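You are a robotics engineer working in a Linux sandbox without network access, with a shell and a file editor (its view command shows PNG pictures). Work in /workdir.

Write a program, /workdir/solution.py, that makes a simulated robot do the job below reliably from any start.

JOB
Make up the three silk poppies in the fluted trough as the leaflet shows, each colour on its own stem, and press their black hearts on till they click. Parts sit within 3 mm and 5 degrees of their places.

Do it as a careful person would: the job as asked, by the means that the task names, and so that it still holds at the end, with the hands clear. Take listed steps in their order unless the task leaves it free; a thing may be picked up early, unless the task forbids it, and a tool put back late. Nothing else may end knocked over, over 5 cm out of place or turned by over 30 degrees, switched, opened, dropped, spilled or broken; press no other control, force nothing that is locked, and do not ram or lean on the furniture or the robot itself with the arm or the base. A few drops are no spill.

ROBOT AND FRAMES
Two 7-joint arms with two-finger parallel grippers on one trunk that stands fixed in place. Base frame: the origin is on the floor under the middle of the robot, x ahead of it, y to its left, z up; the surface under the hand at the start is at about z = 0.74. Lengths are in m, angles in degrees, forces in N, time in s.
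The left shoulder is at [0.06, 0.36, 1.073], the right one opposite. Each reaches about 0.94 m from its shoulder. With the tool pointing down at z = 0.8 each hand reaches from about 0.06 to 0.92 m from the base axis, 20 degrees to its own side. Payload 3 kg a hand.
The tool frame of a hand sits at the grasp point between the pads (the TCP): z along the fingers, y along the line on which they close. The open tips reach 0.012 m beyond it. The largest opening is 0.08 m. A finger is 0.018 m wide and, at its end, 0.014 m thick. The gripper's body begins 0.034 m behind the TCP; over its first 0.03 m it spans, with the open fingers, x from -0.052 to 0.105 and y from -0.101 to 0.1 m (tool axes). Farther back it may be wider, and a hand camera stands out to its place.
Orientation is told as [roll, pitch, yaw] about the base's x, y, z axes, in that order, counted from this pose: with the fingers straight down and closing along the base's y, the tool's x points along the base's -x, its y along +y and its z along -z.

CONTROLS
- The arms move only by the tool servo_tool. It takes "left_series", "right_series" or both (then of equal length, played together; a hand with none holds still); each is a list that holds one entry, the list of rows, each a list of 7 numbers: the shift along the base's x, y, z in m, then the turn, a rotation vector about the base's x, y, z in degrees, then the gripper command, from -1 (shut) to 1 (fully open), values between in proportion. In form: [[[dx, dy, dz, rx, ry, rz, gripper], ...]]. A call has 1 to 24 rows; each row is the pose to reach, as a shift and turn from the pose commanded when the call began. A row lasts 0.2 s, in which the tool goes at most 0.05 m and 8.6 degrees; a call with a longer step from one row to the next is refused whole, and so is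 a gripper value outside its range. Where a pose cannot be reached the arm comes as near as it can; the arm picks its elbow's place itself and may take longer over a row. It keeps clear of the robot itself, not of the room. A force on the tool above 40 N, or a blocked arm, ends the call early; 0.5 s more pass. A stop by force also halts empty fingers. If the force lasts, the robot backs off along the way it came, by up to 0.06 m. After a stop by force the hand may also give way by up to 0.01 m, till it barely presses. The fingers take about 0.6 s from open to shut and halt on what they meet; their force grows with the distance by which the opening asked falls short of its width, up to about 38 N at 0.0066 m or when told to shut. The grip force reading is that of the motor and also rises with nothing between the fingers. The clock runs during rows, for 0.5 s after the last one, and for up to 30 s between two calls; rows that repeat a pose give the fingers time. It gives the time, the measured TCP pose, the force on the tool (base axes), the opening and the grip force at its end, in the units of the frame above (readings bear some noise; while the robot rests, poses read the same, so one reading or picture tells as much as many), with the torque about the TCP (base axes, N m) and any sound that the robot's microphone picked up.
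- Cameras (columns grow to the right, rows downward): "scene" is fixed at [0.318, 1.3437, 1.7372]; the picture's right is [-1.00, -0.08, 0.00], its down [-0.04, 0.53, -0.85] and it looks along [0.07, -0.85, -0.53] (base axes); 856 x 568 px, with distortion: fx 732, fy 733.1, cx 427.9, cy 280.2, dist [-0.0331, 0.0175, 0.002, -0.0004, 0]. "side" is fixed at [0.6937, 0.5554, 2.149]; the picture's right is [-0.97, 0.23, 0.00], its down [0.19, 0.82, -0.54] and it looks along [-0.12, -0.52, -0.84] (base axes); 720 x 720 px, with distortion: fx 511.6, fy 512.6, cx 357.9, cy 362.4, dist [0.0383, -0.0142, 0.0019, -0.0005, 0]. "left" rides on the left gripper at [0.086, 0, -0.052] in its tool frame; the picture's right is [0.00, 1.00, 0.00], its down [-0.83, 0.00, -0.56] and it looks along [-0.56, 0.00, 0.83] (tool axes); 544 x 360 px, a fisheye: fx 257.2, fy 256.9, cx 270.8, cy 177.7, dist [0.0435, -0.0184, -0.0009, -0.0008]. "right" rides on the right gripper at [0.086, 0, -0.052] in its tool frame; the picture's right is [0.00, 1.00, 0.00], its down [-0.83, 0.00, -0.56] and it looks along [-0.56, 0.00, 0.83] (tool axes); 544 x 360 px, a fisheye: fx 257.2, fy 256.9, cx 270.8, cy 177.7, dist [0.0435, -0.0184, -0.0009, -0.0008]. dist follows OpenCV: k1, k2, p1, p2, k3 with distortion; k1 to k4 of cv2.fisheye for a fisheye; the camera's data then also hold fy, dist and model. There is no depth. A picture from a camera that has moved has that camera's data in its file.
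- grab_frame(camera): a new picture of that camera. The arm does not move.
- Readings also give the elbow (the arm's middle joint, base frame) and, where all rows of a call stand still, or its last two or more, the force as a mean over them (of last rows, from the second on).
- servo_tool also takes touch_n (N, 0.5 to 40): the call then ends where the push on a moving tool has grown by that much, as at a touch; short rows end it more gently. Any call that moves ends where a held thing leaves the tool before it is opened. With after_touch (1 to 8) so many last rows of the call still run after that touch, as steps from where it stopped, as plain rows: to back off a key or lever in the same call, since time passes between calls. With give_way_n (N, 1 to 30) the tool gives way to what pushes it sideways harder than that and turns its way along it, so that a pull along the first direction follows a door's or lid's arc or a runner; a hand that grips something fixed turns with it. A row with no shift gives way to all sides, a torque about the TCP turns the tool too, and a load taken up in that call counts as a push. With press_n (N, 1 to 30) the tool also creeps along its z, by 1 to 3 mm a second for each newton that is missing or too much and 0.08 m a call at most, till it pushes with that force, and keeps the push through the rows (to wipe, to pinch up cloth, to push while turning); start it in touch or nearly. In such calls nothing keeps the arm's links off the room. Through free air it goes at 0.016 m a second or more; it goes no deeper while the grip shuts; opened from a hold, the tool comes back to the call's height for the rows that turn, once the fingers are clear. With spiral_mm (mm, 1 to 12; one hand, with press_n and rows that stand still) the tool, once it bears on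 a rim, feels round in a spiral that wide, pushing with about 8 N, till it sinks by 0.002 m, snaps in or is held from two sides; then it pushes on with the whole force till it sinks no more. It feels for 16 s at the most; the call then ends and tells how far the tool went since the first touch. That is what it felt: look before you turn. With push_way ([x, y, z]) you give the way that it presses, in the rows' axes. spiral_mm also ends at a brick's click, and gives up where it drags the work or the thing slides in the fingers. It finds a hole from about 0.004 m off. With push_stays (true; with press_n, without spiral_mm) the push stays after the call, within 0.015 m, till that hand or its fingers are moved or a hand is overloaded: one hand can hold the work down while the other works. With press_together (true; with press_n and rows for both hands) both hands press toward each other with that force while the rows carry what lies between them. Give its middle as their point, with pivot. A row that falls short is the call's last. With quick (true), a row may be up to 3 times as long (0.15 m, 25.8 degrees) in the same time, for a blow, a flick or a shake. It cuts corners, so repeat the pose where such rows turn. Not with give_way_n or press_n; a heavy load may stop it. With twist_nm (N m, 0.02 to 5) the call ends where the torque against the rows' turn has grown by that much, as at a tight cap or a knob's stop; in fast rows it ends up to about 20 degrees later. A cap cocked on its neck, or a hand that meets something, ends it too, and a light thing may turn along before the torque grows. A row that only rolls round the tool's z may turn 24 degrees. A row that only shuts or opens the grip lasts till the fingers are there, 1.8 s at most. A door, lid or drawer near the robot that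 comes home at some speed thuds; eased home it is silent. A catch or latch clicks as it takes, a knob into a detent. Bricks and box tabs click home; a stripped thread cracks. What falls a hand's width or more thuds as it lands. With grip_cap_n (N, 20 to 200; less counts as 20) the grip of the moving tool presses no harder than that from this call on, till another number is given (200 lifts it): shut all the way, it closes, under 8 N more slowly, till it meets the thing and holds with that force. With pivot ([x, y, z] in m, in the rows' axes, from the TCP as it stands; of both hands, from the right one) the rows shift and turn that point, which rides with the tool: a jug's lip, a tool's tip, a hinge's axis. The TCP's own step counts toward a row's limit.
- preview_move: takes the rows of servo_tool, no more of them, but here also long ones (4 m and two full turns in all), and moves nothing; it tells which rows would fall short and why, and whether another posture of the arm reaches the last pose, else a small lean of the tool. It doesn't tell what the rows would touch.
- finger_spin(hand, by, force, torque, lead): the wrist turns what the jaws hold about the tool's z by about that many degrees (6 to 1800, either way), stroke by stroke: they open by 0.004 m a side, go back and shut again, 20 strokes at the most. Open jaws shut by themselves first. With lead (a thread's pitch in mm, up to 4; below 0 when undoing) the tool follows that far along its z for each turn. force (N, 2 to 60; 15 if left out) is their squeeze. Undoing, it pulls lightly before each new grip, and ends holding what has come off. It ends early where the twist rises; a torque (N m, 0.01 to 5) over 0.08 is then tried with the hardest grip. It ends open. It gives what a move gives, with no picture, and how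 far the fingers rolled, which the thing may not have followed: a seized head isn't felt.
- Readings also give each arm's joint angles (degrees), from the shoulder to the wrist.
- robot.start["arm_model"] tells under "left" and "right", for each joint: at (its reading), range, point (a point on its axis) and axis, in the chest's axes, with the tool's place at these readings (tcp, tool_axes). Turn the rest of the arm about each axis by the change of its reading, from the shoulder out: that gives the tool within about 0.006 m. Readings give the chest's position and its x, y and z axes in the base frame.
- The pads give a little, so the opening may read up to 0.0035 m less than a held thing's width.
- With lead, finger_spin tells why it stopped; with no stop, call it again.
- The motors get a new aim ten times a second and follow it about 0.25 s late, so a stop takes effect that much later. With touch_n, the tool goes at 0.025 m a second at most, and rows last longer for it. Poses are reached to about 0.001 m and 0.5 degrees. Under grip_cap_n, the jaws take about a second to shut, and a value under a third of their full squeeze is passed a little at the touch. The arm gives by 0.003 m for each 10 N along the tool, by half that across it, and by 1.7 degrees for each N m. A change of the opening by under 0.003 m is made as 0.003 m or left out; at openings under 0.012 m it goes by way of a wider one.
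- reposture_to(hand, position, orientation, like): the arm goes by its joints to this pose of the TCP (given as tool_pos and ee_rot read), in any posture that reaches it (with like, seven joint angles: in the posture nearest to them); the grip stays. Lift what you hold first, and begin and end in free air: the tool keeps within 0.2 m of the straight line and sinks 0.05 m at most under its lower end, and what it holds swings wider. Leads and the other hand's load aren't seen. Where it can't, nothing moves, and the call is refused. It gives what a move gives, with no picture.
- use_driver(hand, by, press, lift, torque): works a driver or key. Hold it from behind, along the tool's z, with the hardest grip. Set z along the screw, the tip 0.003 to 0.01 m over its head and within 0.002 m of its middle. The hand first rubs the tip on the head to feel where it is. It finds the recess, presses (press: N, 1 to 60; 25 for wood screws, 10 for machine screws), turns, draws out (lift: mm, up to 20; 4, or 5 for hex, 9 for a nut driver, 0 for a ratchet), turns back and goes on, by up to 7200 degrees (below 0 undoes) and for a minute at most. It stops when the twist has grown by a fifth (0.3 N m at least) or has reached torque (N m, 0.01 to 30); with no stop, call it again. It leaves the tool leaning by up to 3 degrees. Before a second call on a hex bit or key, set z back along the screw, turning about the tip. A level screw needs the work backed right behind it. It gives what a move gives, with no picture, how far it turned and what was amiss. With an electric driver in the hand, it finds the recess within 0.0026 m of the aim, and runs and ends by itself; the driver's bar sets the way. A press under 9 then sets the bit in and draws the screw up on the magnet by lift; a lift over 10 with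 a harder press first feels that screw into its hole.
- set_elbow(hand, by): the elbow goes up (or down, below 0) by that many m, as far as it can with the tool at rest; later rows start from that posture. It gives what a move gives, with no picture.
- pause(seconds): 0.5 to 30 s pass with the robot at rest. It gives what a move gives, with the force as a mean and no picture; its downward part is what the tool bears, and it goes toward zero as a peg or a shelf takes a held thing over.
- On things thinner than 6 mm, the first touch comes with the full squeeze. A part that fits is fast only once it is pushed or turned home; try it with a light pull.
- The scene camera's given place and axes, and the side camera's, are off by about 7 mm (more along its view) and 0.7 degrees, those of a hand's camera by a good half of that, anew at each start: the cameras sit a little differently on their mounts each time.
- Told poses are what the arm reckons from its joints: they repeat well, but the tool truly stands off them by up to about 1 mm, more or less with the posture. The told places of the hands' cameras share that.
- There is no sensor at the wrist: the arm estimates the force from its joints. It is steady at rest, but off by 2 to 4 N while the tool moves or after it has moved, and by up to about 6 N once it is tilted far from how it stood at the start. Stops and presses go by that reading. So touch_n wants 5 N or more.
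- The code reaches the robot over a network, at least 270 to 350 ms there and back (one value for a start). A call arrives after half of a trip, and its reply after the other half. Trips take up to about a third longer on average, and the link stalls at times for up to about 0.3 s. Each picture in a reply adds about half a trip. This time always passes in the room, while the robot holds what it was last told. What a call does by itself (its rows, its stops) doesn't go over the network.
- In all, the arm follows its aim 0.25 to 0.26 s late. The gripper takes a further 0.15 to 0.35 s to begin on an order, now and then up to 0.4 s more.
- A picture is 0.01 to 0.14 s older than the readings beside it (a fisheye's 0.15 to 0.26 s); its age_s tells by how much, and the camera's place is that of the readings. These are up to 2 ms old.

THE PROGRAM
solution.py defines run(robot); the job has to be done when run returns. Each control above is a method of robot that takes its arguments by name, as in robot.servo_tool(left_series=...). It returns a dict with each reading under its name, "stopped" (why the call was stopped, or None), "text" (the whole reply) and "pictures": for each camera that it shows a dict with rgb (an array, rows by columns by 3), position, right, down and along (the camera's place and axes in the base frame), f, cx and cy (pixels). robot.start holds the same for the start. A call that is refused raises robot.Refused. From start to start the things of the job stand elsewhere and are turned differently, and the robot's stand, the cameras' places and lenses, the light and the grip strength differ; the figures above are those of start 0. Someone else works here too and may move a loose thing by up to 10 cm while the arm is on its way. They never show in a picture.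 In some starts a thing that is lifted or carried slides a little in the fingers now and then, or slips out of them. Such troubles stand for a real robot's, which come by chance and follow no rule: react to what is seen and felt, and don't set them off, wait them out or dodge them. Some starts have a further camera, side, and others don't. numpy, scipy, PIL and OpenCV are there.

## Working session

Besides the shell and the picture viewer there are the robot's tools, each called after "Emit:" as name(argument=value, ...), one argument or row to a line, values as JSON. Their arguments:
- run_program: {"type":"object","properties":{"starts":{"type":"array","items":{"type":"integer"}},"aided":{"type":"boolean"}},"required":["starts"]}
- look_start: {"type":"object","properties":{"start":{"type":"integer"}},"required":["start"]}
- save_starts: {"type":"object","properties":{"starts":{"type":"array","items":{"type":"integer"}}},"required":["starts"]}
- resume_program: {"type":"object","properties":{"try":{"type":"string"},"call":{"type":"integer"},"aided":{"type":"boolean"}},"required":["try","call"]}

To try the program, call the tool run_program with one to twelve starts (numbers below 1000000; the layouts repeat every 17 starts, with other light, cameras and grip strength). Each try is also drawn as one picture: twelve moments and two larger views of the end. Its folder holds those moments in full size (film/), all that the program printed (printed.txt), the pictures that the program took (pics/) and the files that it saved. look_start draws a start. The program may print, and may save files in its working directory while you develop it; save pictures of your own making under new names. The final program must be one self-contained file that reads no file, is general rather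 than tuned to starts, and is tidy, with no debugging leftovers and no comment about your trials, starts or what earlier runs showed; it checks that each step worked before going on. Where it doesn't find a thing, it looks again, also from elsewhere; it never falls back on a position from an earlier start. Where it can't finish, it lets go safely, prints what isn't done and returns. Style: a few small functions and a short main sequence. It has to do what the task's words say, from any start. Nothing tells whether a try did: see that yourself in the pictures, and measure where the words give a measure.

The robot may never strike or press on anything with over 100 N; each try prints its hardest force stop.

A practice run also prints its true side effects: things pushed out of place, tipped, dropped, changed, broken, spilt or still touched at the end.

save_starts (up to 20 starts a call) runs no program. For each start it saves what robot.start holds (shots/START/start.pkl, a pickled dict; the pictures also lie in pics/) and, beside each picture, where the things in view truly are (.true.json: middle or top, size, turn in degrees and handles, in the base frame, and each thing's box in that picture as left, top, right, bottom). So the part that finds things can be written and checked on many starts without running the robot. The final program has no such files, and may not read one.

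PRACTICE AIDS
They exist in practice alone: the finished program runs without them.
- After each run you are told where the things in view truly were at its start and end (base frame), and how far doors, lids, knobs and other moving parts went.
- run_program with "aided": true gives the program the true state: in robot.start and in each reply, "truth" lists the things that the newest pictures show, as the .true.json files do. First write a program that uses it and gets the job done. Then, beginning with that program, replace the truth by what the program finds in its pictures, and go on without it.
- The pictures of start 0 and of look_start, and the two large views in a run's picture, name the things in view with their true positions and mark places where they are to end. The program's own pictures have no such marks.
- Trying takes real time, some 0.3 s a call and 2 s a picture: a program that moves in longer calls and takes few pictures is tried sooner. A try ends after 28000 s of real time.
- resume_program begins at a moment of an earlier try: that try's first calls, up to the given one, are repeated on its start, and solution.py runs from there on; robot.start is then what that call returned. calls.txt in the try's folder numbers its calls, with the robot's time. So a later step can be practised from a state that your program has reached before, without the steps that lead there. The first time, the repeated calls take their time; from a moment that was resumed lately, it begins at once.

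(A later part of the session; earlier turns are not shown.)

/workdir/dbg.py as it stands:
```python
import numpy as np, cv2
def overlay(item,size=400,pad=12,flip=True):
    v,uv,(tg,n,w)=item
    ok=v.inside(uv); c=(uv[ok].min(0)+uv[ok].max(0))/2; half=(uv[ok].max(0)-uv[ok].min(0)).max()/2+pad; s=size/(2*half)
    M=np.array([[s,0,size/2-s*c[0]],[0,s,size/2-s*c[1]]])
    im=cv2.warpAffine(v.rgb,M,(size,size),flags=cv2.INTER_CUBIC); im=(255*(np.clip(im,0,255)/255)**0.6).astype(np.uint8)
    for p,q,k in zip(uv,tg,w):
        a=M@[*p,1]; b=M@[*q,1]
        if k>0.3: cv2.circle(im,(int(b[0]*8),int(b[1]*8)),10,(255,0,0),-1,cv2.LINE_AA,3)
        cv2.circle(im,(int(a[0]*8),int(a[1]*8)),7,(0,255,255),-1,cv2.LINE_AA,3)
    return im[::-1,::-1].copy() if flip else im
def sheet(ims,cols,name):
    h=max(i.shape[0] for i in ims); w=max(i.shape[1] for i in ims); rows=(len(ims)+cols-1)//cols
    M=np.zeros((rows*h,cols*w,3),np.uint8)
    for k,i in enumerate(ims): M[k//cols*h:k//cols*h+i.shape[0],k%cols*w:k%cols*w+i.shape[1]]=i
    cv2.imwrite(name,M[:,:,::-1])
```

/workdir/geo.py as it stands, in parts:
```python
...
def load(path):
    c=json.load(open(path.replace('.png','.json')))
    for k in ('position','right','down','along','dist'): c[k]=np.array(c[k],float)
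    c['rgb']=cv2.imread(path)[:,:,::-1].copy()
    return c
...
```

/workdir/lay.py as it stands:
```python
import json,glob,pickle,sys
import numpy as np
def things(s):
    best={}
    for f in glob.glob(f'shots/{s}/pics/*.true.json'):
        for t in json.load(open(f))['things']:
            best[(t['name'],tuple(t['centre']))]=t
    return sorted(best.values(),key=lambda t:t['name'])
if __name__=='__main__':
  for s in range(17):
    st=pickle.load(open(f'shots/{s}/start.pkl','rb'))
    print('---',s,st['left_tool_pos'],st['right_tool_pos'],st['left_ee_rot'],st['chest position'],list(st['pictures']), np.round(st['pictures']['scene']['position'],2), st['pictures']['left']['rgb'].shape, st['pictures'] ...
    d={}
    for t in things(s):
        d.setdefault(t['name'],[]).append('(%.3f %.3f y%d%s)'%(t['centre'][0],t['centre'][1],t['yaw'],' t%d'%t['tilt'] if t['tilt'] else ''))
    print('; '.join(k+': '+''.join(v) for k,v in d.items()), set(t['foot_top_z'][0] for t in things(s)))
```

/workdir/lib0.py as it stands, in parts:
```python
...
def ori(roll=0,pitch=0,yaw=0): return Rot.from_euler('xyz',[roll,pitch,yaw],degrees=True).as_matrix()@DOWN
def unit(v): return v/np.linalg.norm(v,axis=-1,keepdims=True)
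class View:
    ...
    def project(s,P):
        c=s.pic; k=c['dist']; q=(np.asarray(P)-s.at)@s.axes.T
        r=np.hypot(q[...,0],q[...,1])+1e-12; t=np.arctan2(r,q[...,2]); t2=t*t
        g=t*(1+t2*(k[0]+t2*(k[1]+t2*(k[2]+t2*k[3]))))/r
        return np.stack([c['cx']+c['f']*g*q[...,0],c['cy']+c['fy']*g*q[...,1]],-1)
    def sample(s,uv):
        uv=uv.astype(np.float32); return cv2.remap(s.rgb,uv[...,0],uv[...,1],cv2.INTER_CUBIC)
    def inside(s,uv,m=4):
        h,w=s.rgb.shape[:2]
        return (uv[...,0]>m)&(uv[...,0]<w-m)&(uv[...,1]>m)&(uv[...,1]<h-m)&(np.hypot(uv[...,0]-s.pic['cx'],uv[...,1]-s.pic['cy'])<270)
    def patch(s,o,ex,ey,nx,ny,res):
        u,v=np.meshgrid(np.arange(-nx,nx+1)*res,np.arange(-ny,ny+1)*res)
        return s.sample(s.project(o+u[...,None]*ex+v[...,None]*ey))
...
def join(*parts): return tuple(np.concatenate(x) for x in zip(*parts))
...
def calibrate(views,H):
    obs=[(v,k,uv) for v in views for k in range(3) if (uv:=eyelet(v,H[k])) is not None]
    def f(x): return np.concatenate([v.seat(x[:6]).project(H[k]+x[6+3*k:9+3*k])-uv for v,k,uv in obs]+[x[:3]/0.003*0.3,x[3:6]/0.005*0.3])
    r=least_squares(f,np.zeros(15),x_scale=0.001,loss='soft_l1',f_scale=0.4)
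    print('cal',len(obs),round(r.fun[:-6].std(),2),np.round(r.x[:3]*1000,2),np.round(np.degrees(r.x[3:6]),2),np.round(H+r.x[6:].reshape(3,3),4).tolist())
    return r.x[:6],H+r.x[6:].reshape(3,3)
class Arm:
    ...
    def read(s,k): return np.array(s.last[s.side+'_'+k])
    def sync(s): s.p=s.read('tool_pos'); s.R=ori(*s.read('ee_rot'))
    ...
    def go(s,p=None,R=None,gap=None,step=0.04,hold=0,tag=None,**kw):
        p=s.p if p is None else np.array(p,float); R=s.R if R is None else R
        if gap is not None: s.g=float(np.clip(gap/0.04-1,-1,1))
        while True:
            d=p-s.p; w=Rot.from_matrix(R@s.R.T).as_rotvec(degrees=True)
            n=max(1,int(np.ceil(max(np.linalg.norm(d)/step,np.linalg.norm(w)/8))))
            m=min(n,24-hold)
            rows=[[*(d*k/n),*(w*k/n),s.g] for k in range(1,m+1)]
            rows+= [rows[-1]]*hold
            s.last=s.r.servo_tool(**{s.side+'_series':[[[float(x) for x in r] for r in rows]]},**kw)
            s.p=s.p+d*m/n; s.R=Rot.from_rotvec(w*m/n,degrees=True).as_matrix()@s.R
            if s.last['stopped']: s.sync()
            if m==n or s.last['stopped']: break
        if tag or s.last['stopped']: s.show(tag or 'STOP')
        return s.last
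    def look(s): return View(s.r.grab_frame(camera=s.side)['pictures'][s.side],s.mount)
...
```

```bash
cd /workdir
cat > t.py <<'E'
import pickle,numpy as np,sys
exec(open('lib0.py').read())
from dbg import *
L=pickle.load(open('runs/018_start9/e.pkl','rb'))
P={'ring':(0.785,-0.326,0.748),'cup':(0.589,-0.337,0.751),'leaf':(0.671,0.389,0.748),'calyx':(0.671,0.213,0.744),'heart':(0.638,0.328,0.75)}
S={'ring':.036,'cup':.028,'leaf':.042,'calyx':.015,'heart':.017}
for names,out in ((('ring','cup'),'v/a.png'),(('leaf','calyx','heart'),'v/b.png')):
  ims=[]
  for n in names:
    for i,p in enumerate(L[n]):
        if n in('calyx','heart') and i not in (0,1,4,6): continue
        v=View(p,L['mR' if n in('ring','cup') else 'mL']); c=np.array(P[n]); a=unit(c-v.at); ex=-unit(np.cross(v.axes[1],a)); ey=np.cross(a,ex)
        im=v.patch(c,ex,ey,160,140,S[n]/160); ims.append((255*(np.clip(im,0,255)/255)**0.6).astype(np.uint8))
  sheet(ims,5,out)
E
python3 t.py
```

```text
(no output)
```

View /workdir/v/a.png

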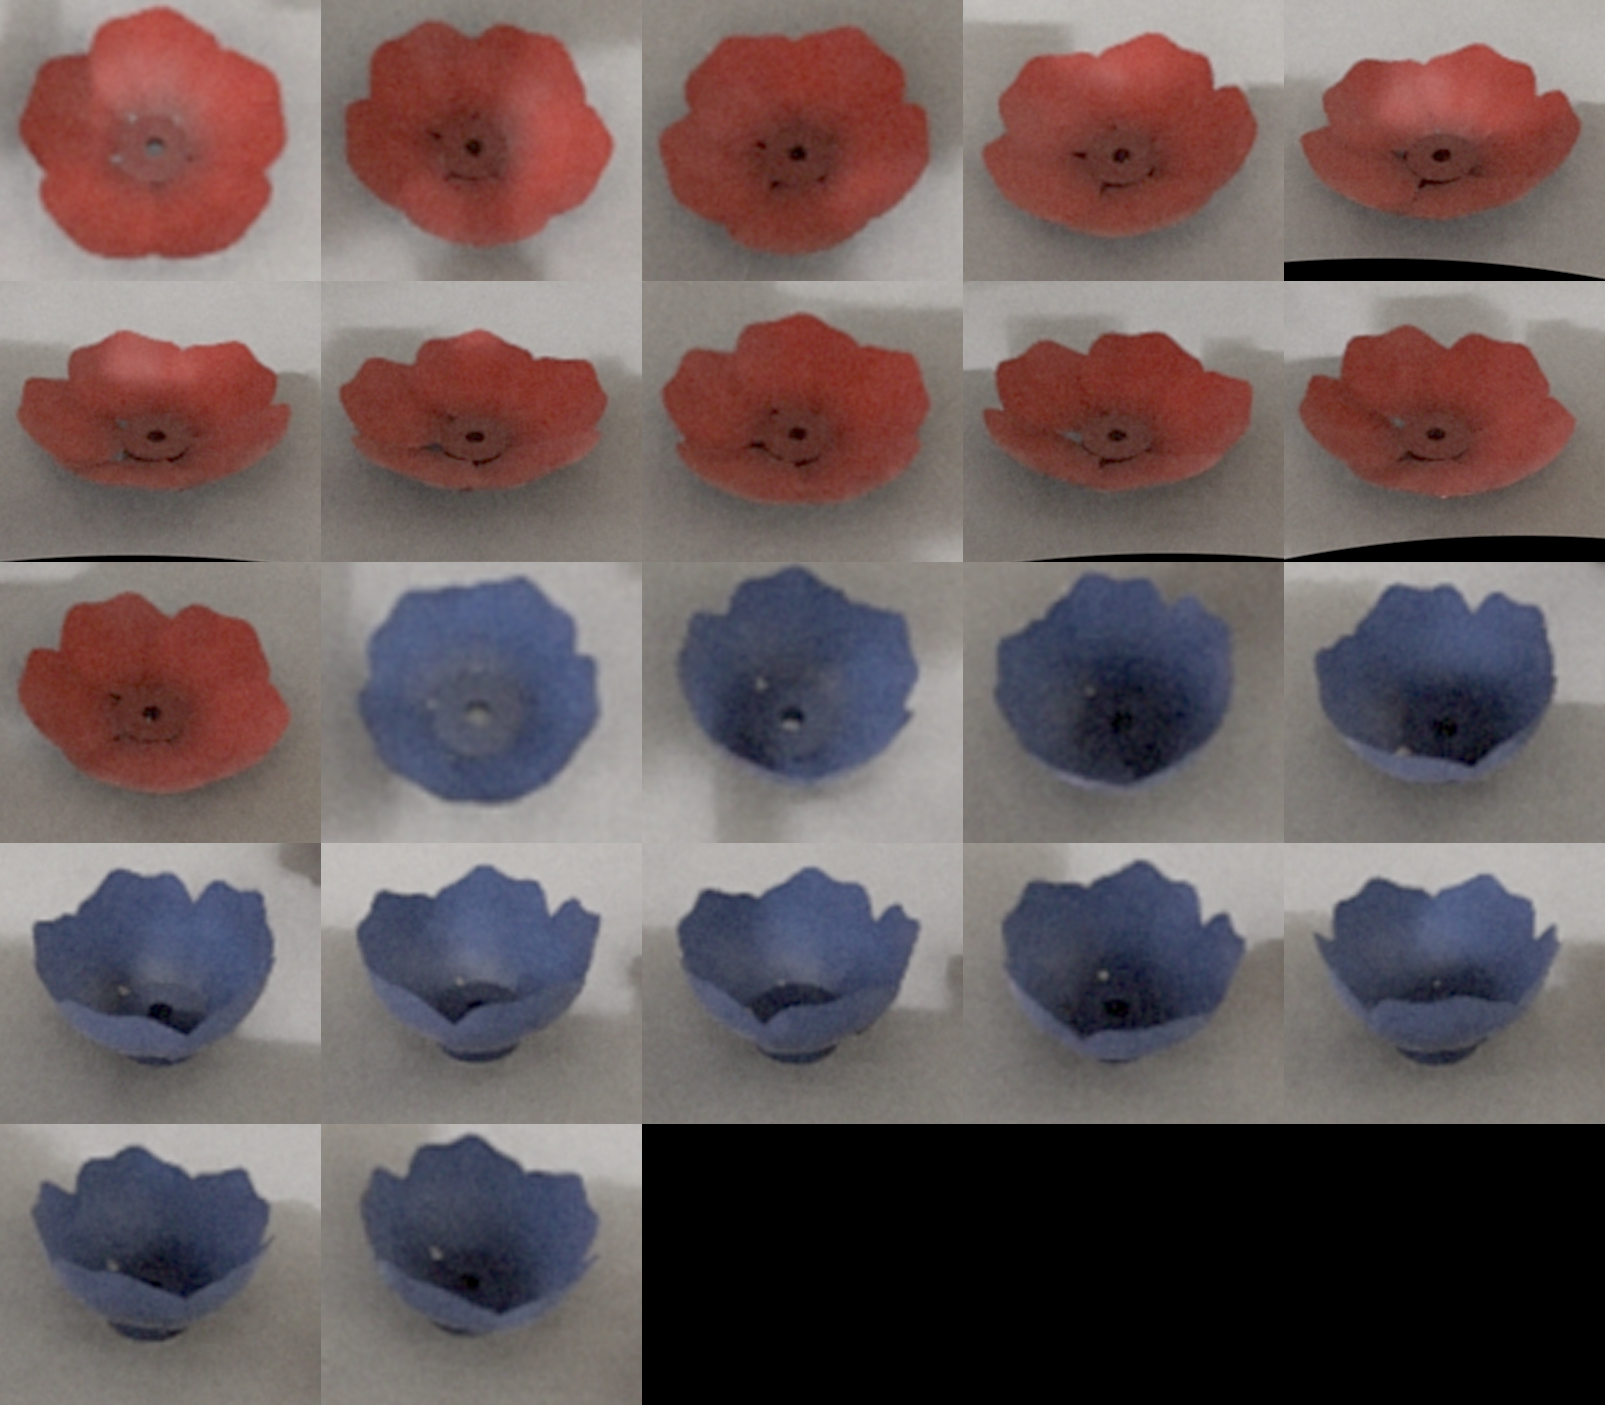

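View /workdir/v/b.png

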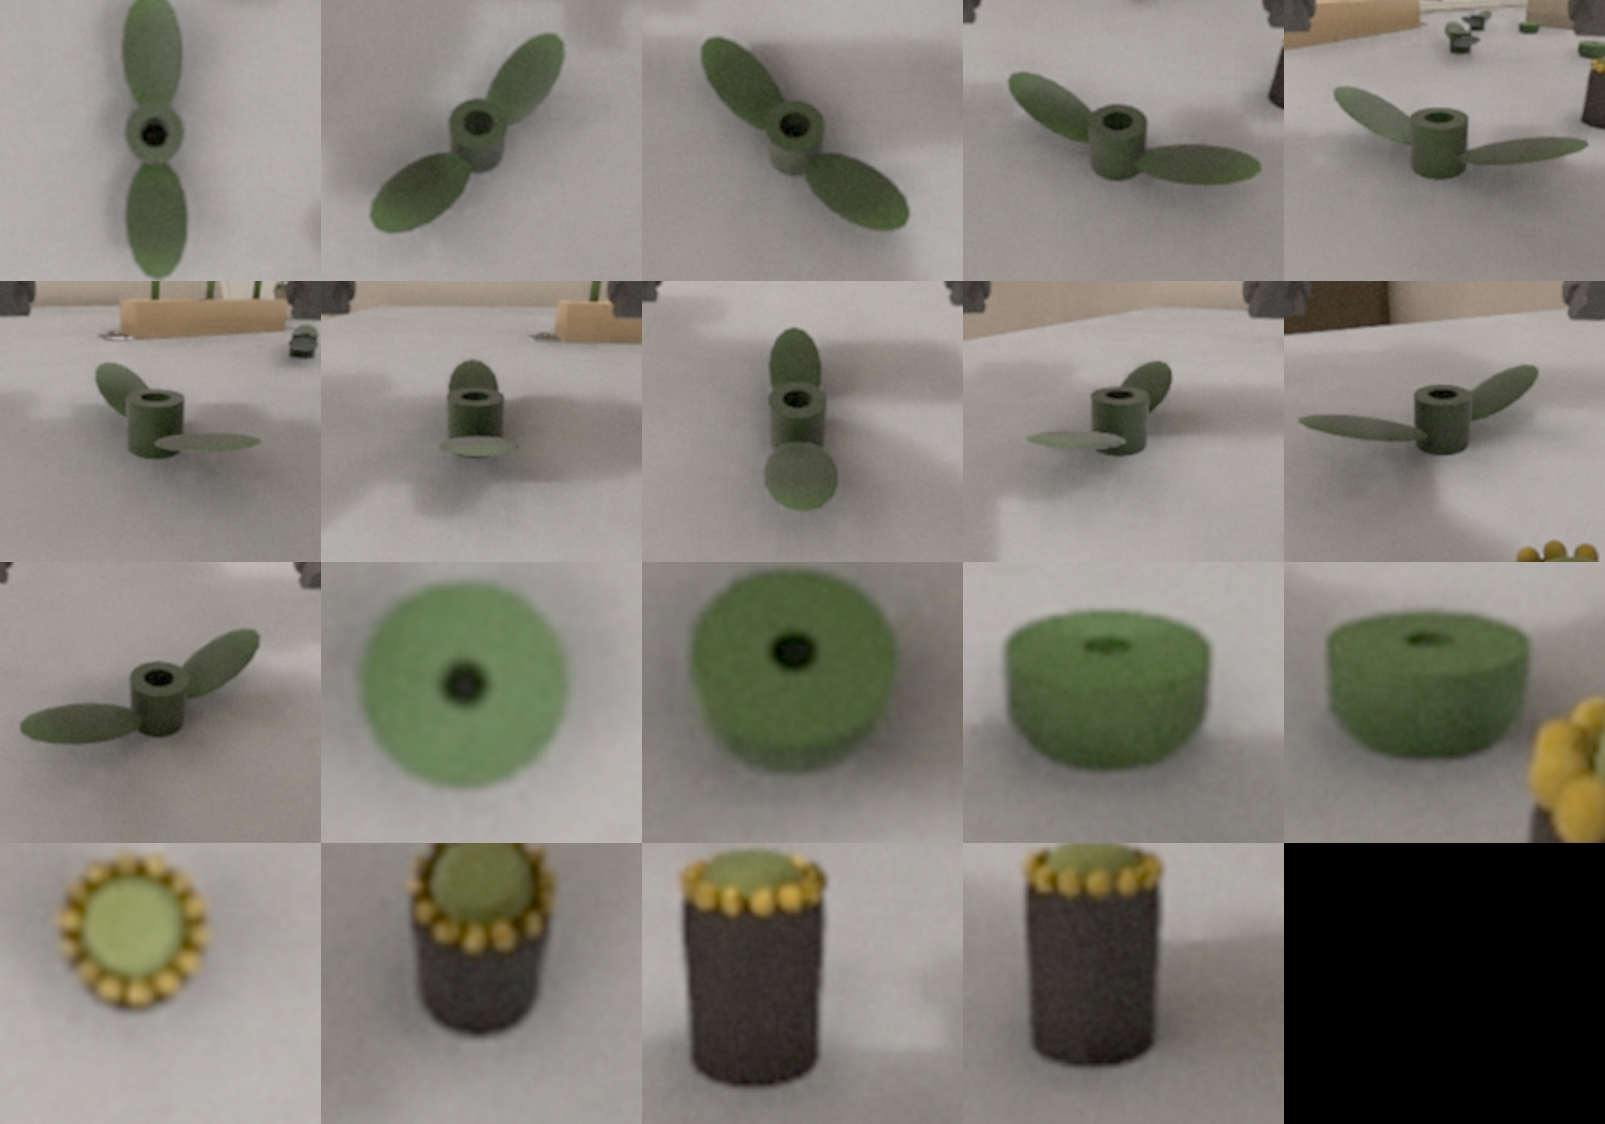

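```bash
cd /workdir && python3 - <<'E'
from lay import things
for s in range(17):
    T=things(s); d={}
    for t in T: d.setdefault(t['name'],[]).append(t)
    tr=d['fluted trough'][0]
    print(s,'tr %.3f %.3f %d'%(*tr['centre'][:2],tr['yaw']),'|',' | '.join(k.split()[-1]+' '+' '.join('%d'%t['yaw'] for t in d.get(k,[])) for k in('leaf pair','wide petal ring','small petal cup')), set(tuple(t['size']) for k in ('wide petal ring','small petal cup') for t in d.get(k,[])))
E
```

```text
0 tr 0.754 -0.054 -71 | pair -65 -49 28 | ring -72 -58 -39 | cup -49 -56 -9 {(0.057, 0.054, 0.016), (0.04, 0.038, 0.022)}
1 tr 0.799 -0.043 -76 | pair -75 -13 -12 | ring -92 -58 6 | cup -54 -12 -5 {(0.057, 0.054, 0.016), (0.04, 0.038, 0.022)}
2 tr 0.777 -0.034 -91 | pair -62 -5 -3 | ring -72 -54 -11 | cup -42 -49 6 {(0.057, 0.054, 0.016), (0.04, 0.038, 0.022)}
3 tr 0.731 -0.046 -102 | pair -63 -14 5 | ring -73 -62 -34 | cup -54 -4 34 {(0.057, 0.054, 0.016), (0.04, 0.038, 0.022)}
4 tr 0.767 -0.054 -68 | pair -86 -30 4 | ring -90 -61 -10 | cup -99 -38 14 {(0.057, 0.054, 0.016), (0.04, 0.038, 0.022)}
5 tr 0.721 -0.039 -87 | pair -69 -17 25 | ring -75 -19 27 | cup -89 -48 -15 {(0.057, 0.054, 0.016), (0.04, 0.038, 0.022)}
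6 tr 0.782 -0.044 -91 | pair -91 -64 4 | ring -79 -33 -3 | cup -86 -51 -13 {(0.057, 0.054, 0.016), (0.04, 0.038, 0.022)}
7 tr 0.742 -0.038 -111 | pair -83 0 18 | ring -55 -48 -3 | cup -86 -29 6 {(0.057, 0.054, 0.016), (0.04, 0.038, 0.022)}
8 tr 0.750 -0.033 -103 | pair -70 -33 7 | ring -107 -25 11 | cup -87 -7 37 {(0.057, 0.054, 0.016), (0.04, 0.038, 0.022)}
9 tr 0.713 -0.034 -102 | pair -77 -49 2 | ring -73 -43 -15 | cup -95 -39 -32 {(0.057, 0.054, 0.016), (0.04, 0.038, 0.022)}
10 tr 0.751 -0.034 -101 | pair -68 -19 -2 | ring -92 -7 7 | cup -38 -54 15 {(0.057, 0.054, 0.016), (0.04, 0.038, 0.022)}
11 tr 0.725 -0.049 -79 | pair -80 -27 34 | ring -89 -48 -21 | cup -53 -67 15 {(0.057, 0.054, 0.016), (0.04, 0.038, 0.022)}
12 tr 0.759 -0.050 -114 | pair -63 -54 33 | ring -75 -12 -6 | cup -41 -12 -22 {(0.057, 0.054, 0.016), (0.04, 0.038, 0.022)}
13 tr 0.757 -0.040 -94 | pair -93 -34 4 | ring -85 -58 -7 | cup -108 -21 18 {(0.057, 0.054, 0.016), (0.04, 0.038, 0.022)}
14 tr 0.727 -0.051 -102 | pair -40 -48 3 | ring -65 0 -7 | cup -70 -16 -2 {(0.057, 0.054, 0.016), (0.04, 0.038, 0.022)}
15 tr 0.736 -0.034 -77 | pair -63 -24 -26 | ring -86 -51 14 | cup -76 -35 1 {(0.057, 0.054, 0.016), (0.04, 0.038, 0.022)}
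16 tr 0.743 -0.048 -86 | pair -74 -57 -7 | ring -57 -32 -12 | cup -66 -12 5 {(0.057, 0.054, 0.016), (0.04, 0.038, 0.022)}
```

```bash
cd /workdir && cat > sil.py <<'E'
import numpy as np, cv2, pickle
exec(open('lib0.py').read())
from scipy.spatial import cKDTree
def lathe(profile,n=28):
    r,z=np.array(profile,float).T; a=np.linspace(0,2*np.pi,n+1)
    return np.stack([np.outer(r,np.cos(a)),np.outer(r,np.sin(a)),np.outer(z,a*0+1)],-1)
def mesh(*grids):
    V=[];Q=[];k=0
    for g in grids:
        i=k+np.arange(g[...,0].size).reshape(g.shape[:2]); k+=i.size
        V.append(g.reshape(-1,3)/1000); Q.append(np.stack([i[:-1,:-1],i[:-1,1:],i[1:,1:],i[1:,:-1]],-1).reshape(-1,4))
    return np.concatenate(V),np.concatenate(Q)
def outline(v,P,Q,S=4,step=6):
    uv=v.project(P); o=np.floor(uv.min(0))-2; w,h=((uv.max(0)-o+3)*S).astype(int)
    m=np.zeros((h,w),np.uint8)
    for q in np.rint((uv-o)*S*16).astype(np.int32)[Q]: cv2.fillConvexPoly(m,q,1,8,4)
    c=max(cv2.findContours(m,cv2.RETR_EXTERNAL,cv2.CHAIN_APPROX_NONE)[0],key=len)[:,0]/S+o
    t=unit(ndi.gaussian_filter1d(c,4,0,1,mode='wrap'))[::step]; c=ndi.gaussian_filter1d(c,2,0,mode='wrap')[::step]
    return c,np.c_[-t[:,1],t[:,0]],cKDTree(uv).query(c)[1]
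def edges2(v,uv,n,reach):
    t=np.c_[-n[:,1],n[:,0]]
    s=np.arange(-reach-1,reach+1.01,0.25)
    prof=sum(v.sample(uv[:,None]+s[:,None]*n[:,None]+k*t[:,None]) for k in(-1,0,1))/3
    g=ndi.gaussian_filter1d(prof,2.5,axis=1,order=1,mode='nearest')*4
    e=np.linalg.norm(g,axis=2)
    k=4+np.argmax((e*np.exp(-0.5*(s/reach)**2))[:,4:-4]*((e>=np.roll(e,1,1))&(e>=np.roll(e,-1,1)))[:,4:-4],1); i=np.arange(len(k))
    a,b,c=e[i,k-1],e[i,k],e[i,k+1]
    off=s[k]+0.25*np.clip(0.5*(a-c)/np.minimum(a-2*b+c,-1e-6),-1,1)
    return off,np.clip((b-2)/8,0,1)*(b>=a)*(b>=c)*v.inside(uv)
def fit2(views,model,x0,sd,reaches=(8,5,3,2,1.5),dbg=None,reg=None):
    """model(x,k)->(P,Q) for view k"""
    x=x0=np.array(x0,float); sd=np.array(sd,float)
    for reach in reaches:
        J=[];r=[];W=[]
        if dbg is not None: dbg.clear()
        for k,v in enumerate(views):
            P,Q=model(x,k); c,n,i=outline(v,P,Q); off,w=edges2(v,c,n,reach); u=v.project(P[i])
            J.append(np.array([((v.project(model(x+d,k)[0][i])-u)*n).sum(1)/1e-3 for d in np.diag(sd*1e-3)]).T); r.append(off); W.append(w)
            if dbg is not None: dbg.append((v,c,(c+off[:,None]*n,n,w)))
        J,r,W=map(np.concatenate,(J,r,W)); d=np.zeros(len(x)); wt=W
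        Pm=np.eye(len(x))+(0 if reg is None else reg)
        for it in range(8):
            H=J.T@(J*wt[:,None])/0.5**2+Pm
            d=np.linalg.solve(H,J.T@(wt*r)/0.5**2-Pm@((x-x0)/sd)); e=r-J@d; wt=W/(1+(e/(0.25*reach))**2)
        x=x+sd*d
    return x,np.mean((np.abs(e)<0.6)&(W>0.3)),np.median(np.abs(e[W>0.3]))
def put(V,p,yaw=0): return V@Rot.from_euler('z',yaw,degrees=True).as_matrix().T+p
E
cat > t.py <<'E'
from sil import *
from dbg import *
L=pickle.load(open('runs/018_start9/e.pkl','rb'))
def blade(r0,z0,r1,z1,w,sg):
    a=np.linspace(0,2*np.pi,29); k=np.array([0,1.])[:,None]; u=(1+k*np.cos(a))/2
    return np.stack([sg*(r0+u*(r1-r0)),w*k*np.sin(a),z0+u*(z1-z0)],-1)
shapes={'calyx':(lambda s:mesh(lathe([(0,0),(s[0],0),(s[1],s[2]),(s[3],s[4]),(0,s[4])])),[7,9,4,9.5,9],(0.671,0.213,0)),
'heart':(lambda s:mesh(lathe([(0,0),(s[0],0),(s[1],s[2]),(s[3],s[2]+1),(s[3]-.5,s[2]+2.3),(4,s[4]-1),(0,s[4])])),[7,7,19,7.5,23],(0.6398,0.331,0)),
'leaf':(lambda s:mesh(lathe([(0,0),(s[0],0),(s[0],s[1]),(0,s[1])]),blade(*s[2:],1),blade(*s[2:],-1)),[7,14,6,5,36.5,17,7.5],(0.671,0.389,2))}
ims=[]
for n,(f,s0,p) in shapes.items():
    vs=[View(q,L['mL']) for q in L[n]]
    def model(x,k):
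        V,Q=f(x[4:]); return put(V,x[:3],x[3]),Q
    d=[]; x,q,e=fit2(vs,model,[p[0],p[1],0.74,p[2]]+s0,[.003,.003,.001,5]+[1]*len(s0),(8,5,3,2,1.5,1.5,1.5),dbg=d); print(n,np.round(x,4).tolist(),q,e)
    ims+=[overlay(d[i],320) for i in (0,1,4,6,9)]
sheet(ims,5,'v/a.png')
E
time python3 t.py
```

```text
calyx [0.6721, 0.2143, 0.741, 1.0091, 7.2366, 9.253, 3.0259, 9.4691, 8.9836] 0.7467853610286844 0.3153941671043974
heart [0.6419, 0.3312, 0.7412, 1.3802, 6.946, 7.3193, 18.6767, 7.3719, 23.2152] 0.6937086092715232 0.3570499827228509
leaf [0.6717, 0.3904, 0.741, 1.8623, 7.3357, 13.9186, 5.9692, 5.074, 35.6624, 15.6861, 7.8293] 0.7353063776573572 0.3069111654392578
real	0m1.456s
user	0m1.462s
sys	0m0.178s
```

View /workdir/v/a.png

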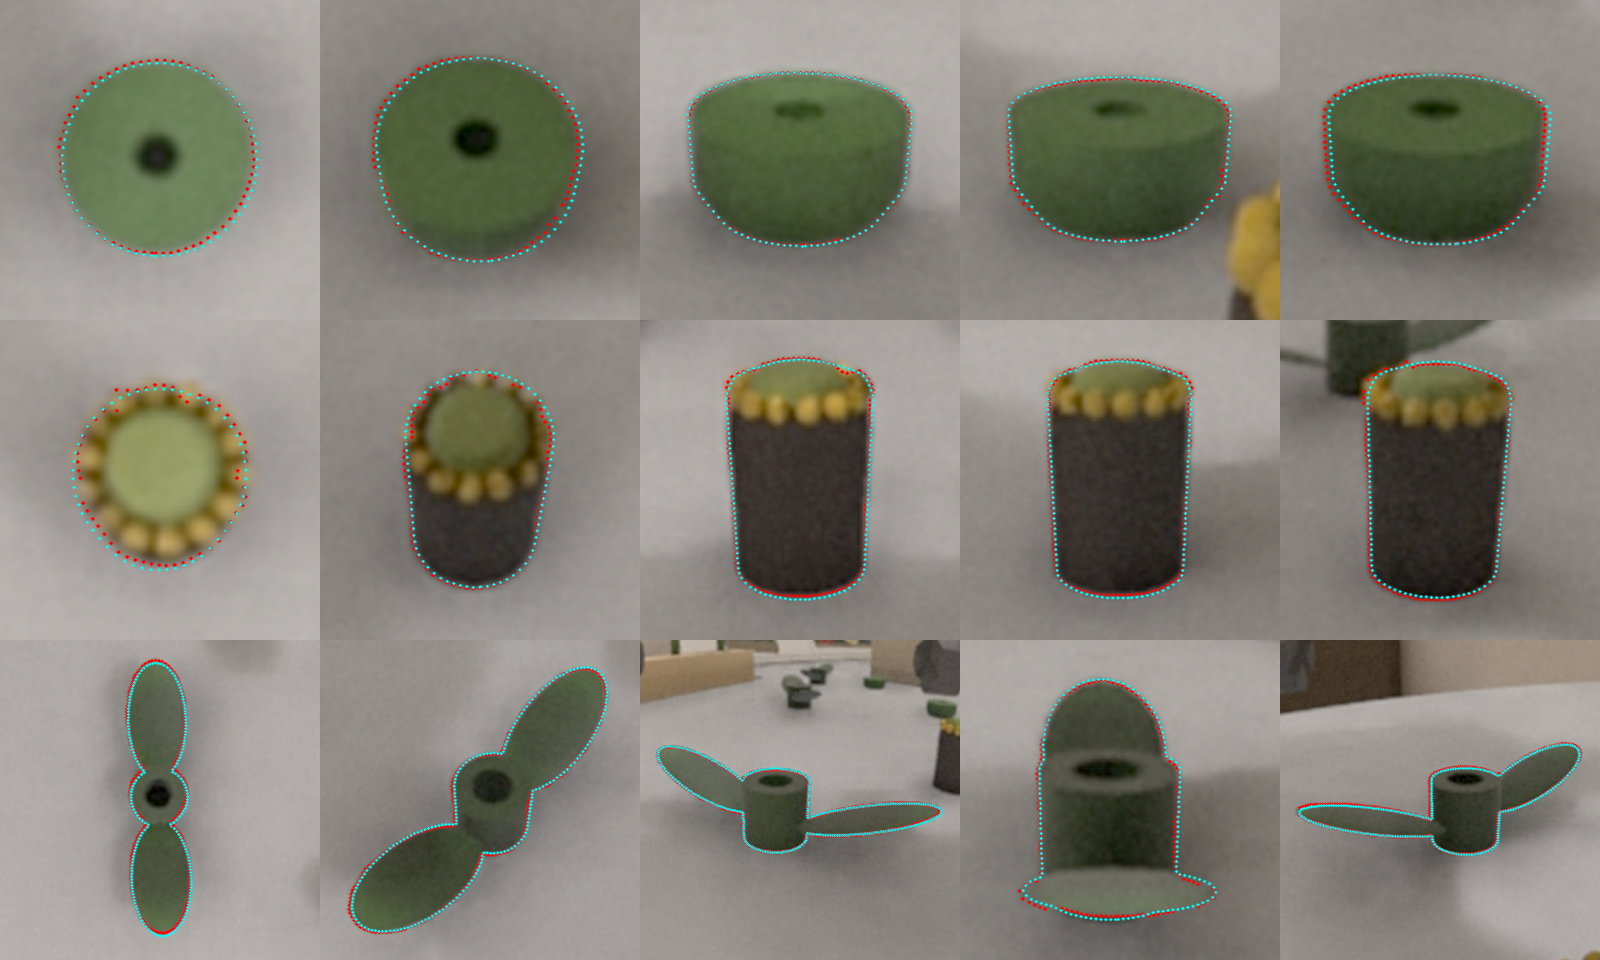

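```bash
cd /workdir && cat > t.py <<'E'
from sil import *
from dbg import *
L=pickle.load(open('runs/018_start9/e.pkl','rb'))
N=60
def bowl(s):
    # s: hub r, hub h, profile r(4), z(4), rim extent (N), radial wobble (10)
    a=np.linspace(0,2*np.pi,N+1); ext=np.r_[s[10:10+N],s[10]]
    u=np.linspace(0,1,6)[:,None]*ext
    k=np.linspace(0,1,4); r=np.polyval(np.polyfit(k,s[2:6],3),u); z=np.polyval(np.polyfit(k,s[6:10],3),u)
    wob=np.interp(a,np.linspace(0,2*np.pi,21),np.r_[s[10+N:],s[10+N]]); r=r+wob*u
    return mesh(lathe([(0,0),(s[0],0),(s[0],s[1]),(0,s[1])]),np.stack([r*np.cos(a),r*np.sin(a),z],-1))
out={}; ims=[]
for n,s0,p in (('ring',[7.8,5,7.5,16,23,28,2,5,9.5,15],(0.785,-0.326,-73)),('cup',[7.5,4,7.5,13.5,17.5,19.5,3,7,14,21],(0.589,-0.337,-32))):
    vs=[View(q,L['mR']) for q in L[n]]; K=len(vs)
    s0=s0+[0.96]*N+[0]*20; sds=[.5,.5]+[1.5]*8+[0.08]*N+[0.7]*20
    cache={}
    def model(x,k):
        key=x[3+3*K:].tobytes()
        if key not in cache: cache[key]=bowl(x[3+3*K:])
        V,Q=cache[key]; return put(V,x[:3]+x[3+3*k:6+3*k],p[2]),Q
    d=[]; x,q,e=fit2(vs,model,[p[0],p[1],0.7405]+[0]*3*K+s0,[.002,.002,.0005]+[.0003]*3*K+sds,(10,8,8,5,5,3,3,2,2,1.5,1.5),dbg=d); s=x[3+3*K:]
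    print(n,np.round(x[:3],4),np.round(s[:10],2).tolist(),np.round(s[10:10+N],2).tolist(),np.round(s[10+N:],2).tolist(),q,e); out[n]=s
    ims+=[overlay(d[i],320) for i in range(10)]
sheet(ims,5,'v/a.png'); pickle.dump(out,open('petal.pkl','wb'))
E
time python3 t.py
```

```text
ring [ 0.7853 -0.3246  0.7406] [7.8, 5.0, 7.36, 16.65, 23.68, 28.76, 1.62, 6.59, 9.4, 14.92] [1.01, 1.04, 1.02, 0.97, 0.93, 0.91, 0.85, 0.9, 0.92, 0.93, 0.98, 1.02, 1.03, 1.0, 0.97, 0.98, 1.0, 0.97, 0.86, 0.8, 0.89, 0.97, 1.02, 1.02, 0.99, 0.98, 1.01, 1.04, 1.01, 0.92, 0.83, 0.82, 0.96, 1.0, 0.99, 0.98, 1.01, 1.04, 1.04, 1.01, 0.94, 0.91, 0.84, 0.91, 0.93, 0.94, 0.99, 1.03, 1.03, 0.99, 0.98, 0.98, 0.99, 0.92, 0.8, 0.9, 0.97, 0.98, 0.96, 0.97] [0.26, -0.34, -1.44, -0.66, -0.45, -0.62, -1.37, -0.29, -0.02, 0.12, -0.22, 0.41, 0.94, 0.96, 0.22, 1.04, 0.95, 0.65, -0.09, 0.28] 0.9178997613365155 0.13412242651836825
cup [ 0.5879 -0.3359  0.7403] [7.92, 4.0, 7.44, 6.58, 17.3, 18.92, 4.88, 4.27, 18.45, 20.48] [0.98, 1.37, 0.91, 0.98, 0.95, 0.95, 1.23, 0.72, 0.93, 1.23, 0.95, 1.03, 1.28, 0.99, 0.97, 0.93, 0.93, 0.99, 1.03, 0.69, 0.73, 1.01, 1.06, 1.03, 1.03, 1.03, 1.05, 1.03, 0.98, 0.96, 1.02, 0.96, 0.97, 0.97, 0.97, 0.79, 0.91, 0.92, 0.96, 0.98, 0.74, 0.72, 0.69, 0.72, 0.74, 0.96, 0.98, 1.04, 0.93, 1.05, 0.98, 0.97, 0.98, 0.98, 0.67, 0.69, 0.75, 0.96, 0.97, 0.95] [0.91, 0.42, -2.25, 0.32, 1.82, -0.55, 0.66, -0.47, -1.08, -0.65, 0.23, -0.65, -1.0, -0.35, 1.46, -0.66, -0.6, -0.24, 1.52, 0.49] 0.5174013921113689 0.26066151173723684
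real	0m3.941s
user	0m6.321s
sys	0m0.227s
```

View /workdir/v/a.png

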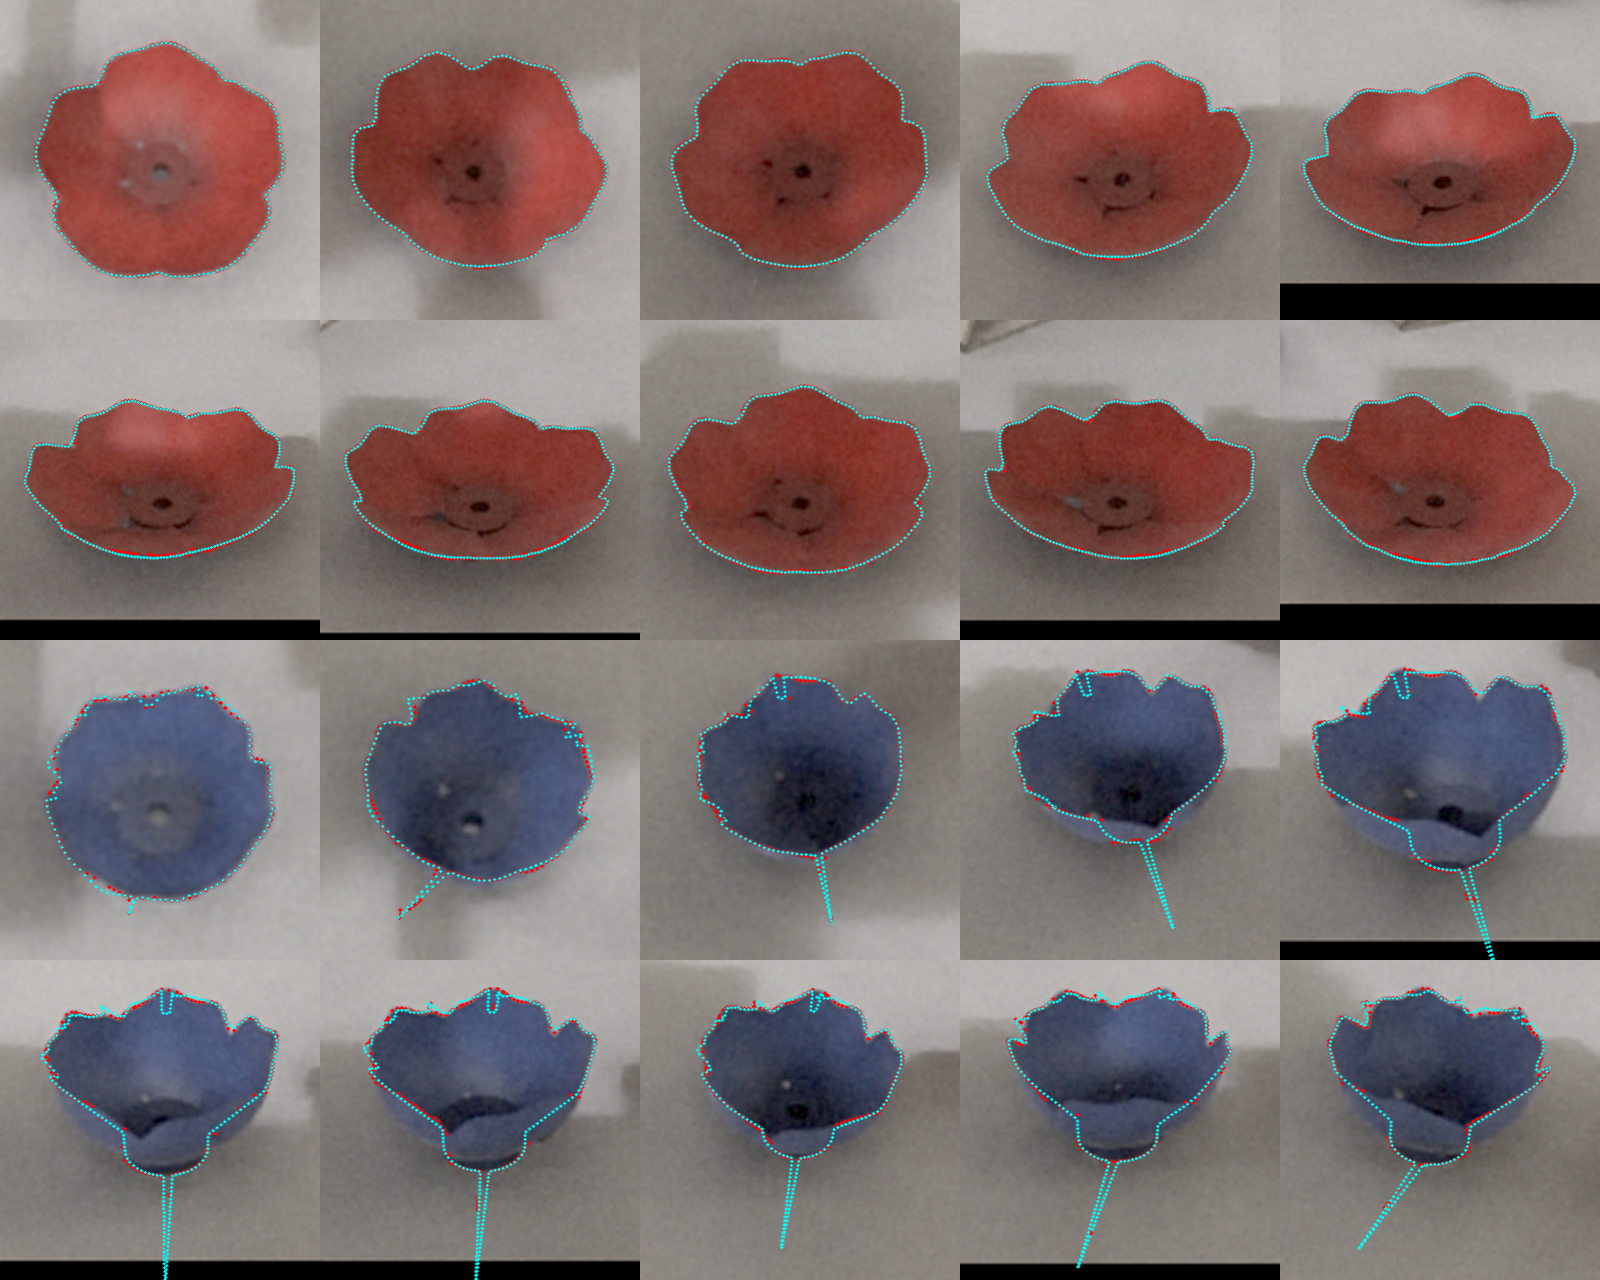

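```bash
cd /workdir && python3 - <<'E'
s=open('lib0.py').read()
s=s.replace("            if s.last['stopped']: s.sync()\n","            if s.last['stopped']: s.sync()\n            elif np.linalg.norm(s.read('tool_pos')-s.p)>0.004 and not kw: s.sync(); print('short',s.side,np.round(p,3),s.p); break\n")
open('lib0.py','w').write(s)
E
cat > t_exp.py <<'E'
def run(robot):
    L=Arm(robot,'left'); R=Arm(robot,'right'); log={}
    for A,sg in ((L,1),(R,-1)): A.go([0.60,sg*0.36,1.0],ori()); log[A.side]=[A.look().pic]
    T={}
    for A,sg in ((L,1),(R,-1)):
        A.go([0.60,sg*0.14,1.0]); r=robot.grab_frame(camera=A.side); log[A.side].append(r['pictures'][A.side])
        for t in r['truth']: T[t['name'],tuple(t['centre'])]=t
        t=[t for t in T.values() if t['name']=='fluted trough'][0]; a=np.radians(t['yaw'])
        H=np.array([[t['centre'][0]+k*0.085*np.cos(a),t['centre'][1]+k*0.085*np.sin(a),0.7925] for k in(-1,0,1)])
        vs=[]; C=H[1-sg]*0.7+H[1]*0.3
        for (p,y,h) in [(-15,0,.10),(-15,40,.07),(-33,0,.05),(-15,-40,.07),(-10,0,.04)]:
            Rg=ori(0,p,-sg*22+y); A.go(C-Rg[:,2]*h,Rg); vs.append(A.look())
        A.mount,H2=calibrate(vs,H); log['m'+A.side]=A.mount; log['tour'+A.side]=[v.pic for v in vs]
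        A.go(A.p+[0,0,0.1])
        done=set()
        for t in sorted(T.values(),key=lambda t:t['centre'][1]*sg):
            if t['centre'][1]*sg>0 and t['name'] in('wide petal ring','small petal cup','leaf pair','flower calyx') and (sg<0 or t['name'] not in done):
                done.add(t['name']); c=np.array(t['centre']); hd=np.degrees(np.arctan2(c[1]-sg*0.36,c[0]-0.06))
                A.go([c[0],c[1],0.99 if sg>0 else 0.9],ori(0,-22,hd)); A.go([c[0],c[1],0.825]); log.setdefault('parts',[]).append((t,A.look().pic)); A.go(A.p+[0,0,0.16 if sg>0 else 0.08])
        A.go([0.60,sg*0.36,1.0],ori())
    log['T']=list(T.values())
    pickle.dump(log,open('e.pkl','wb'))
E
cat lib0.py t_exp.py > solution.py
```

```text
(no output)
```

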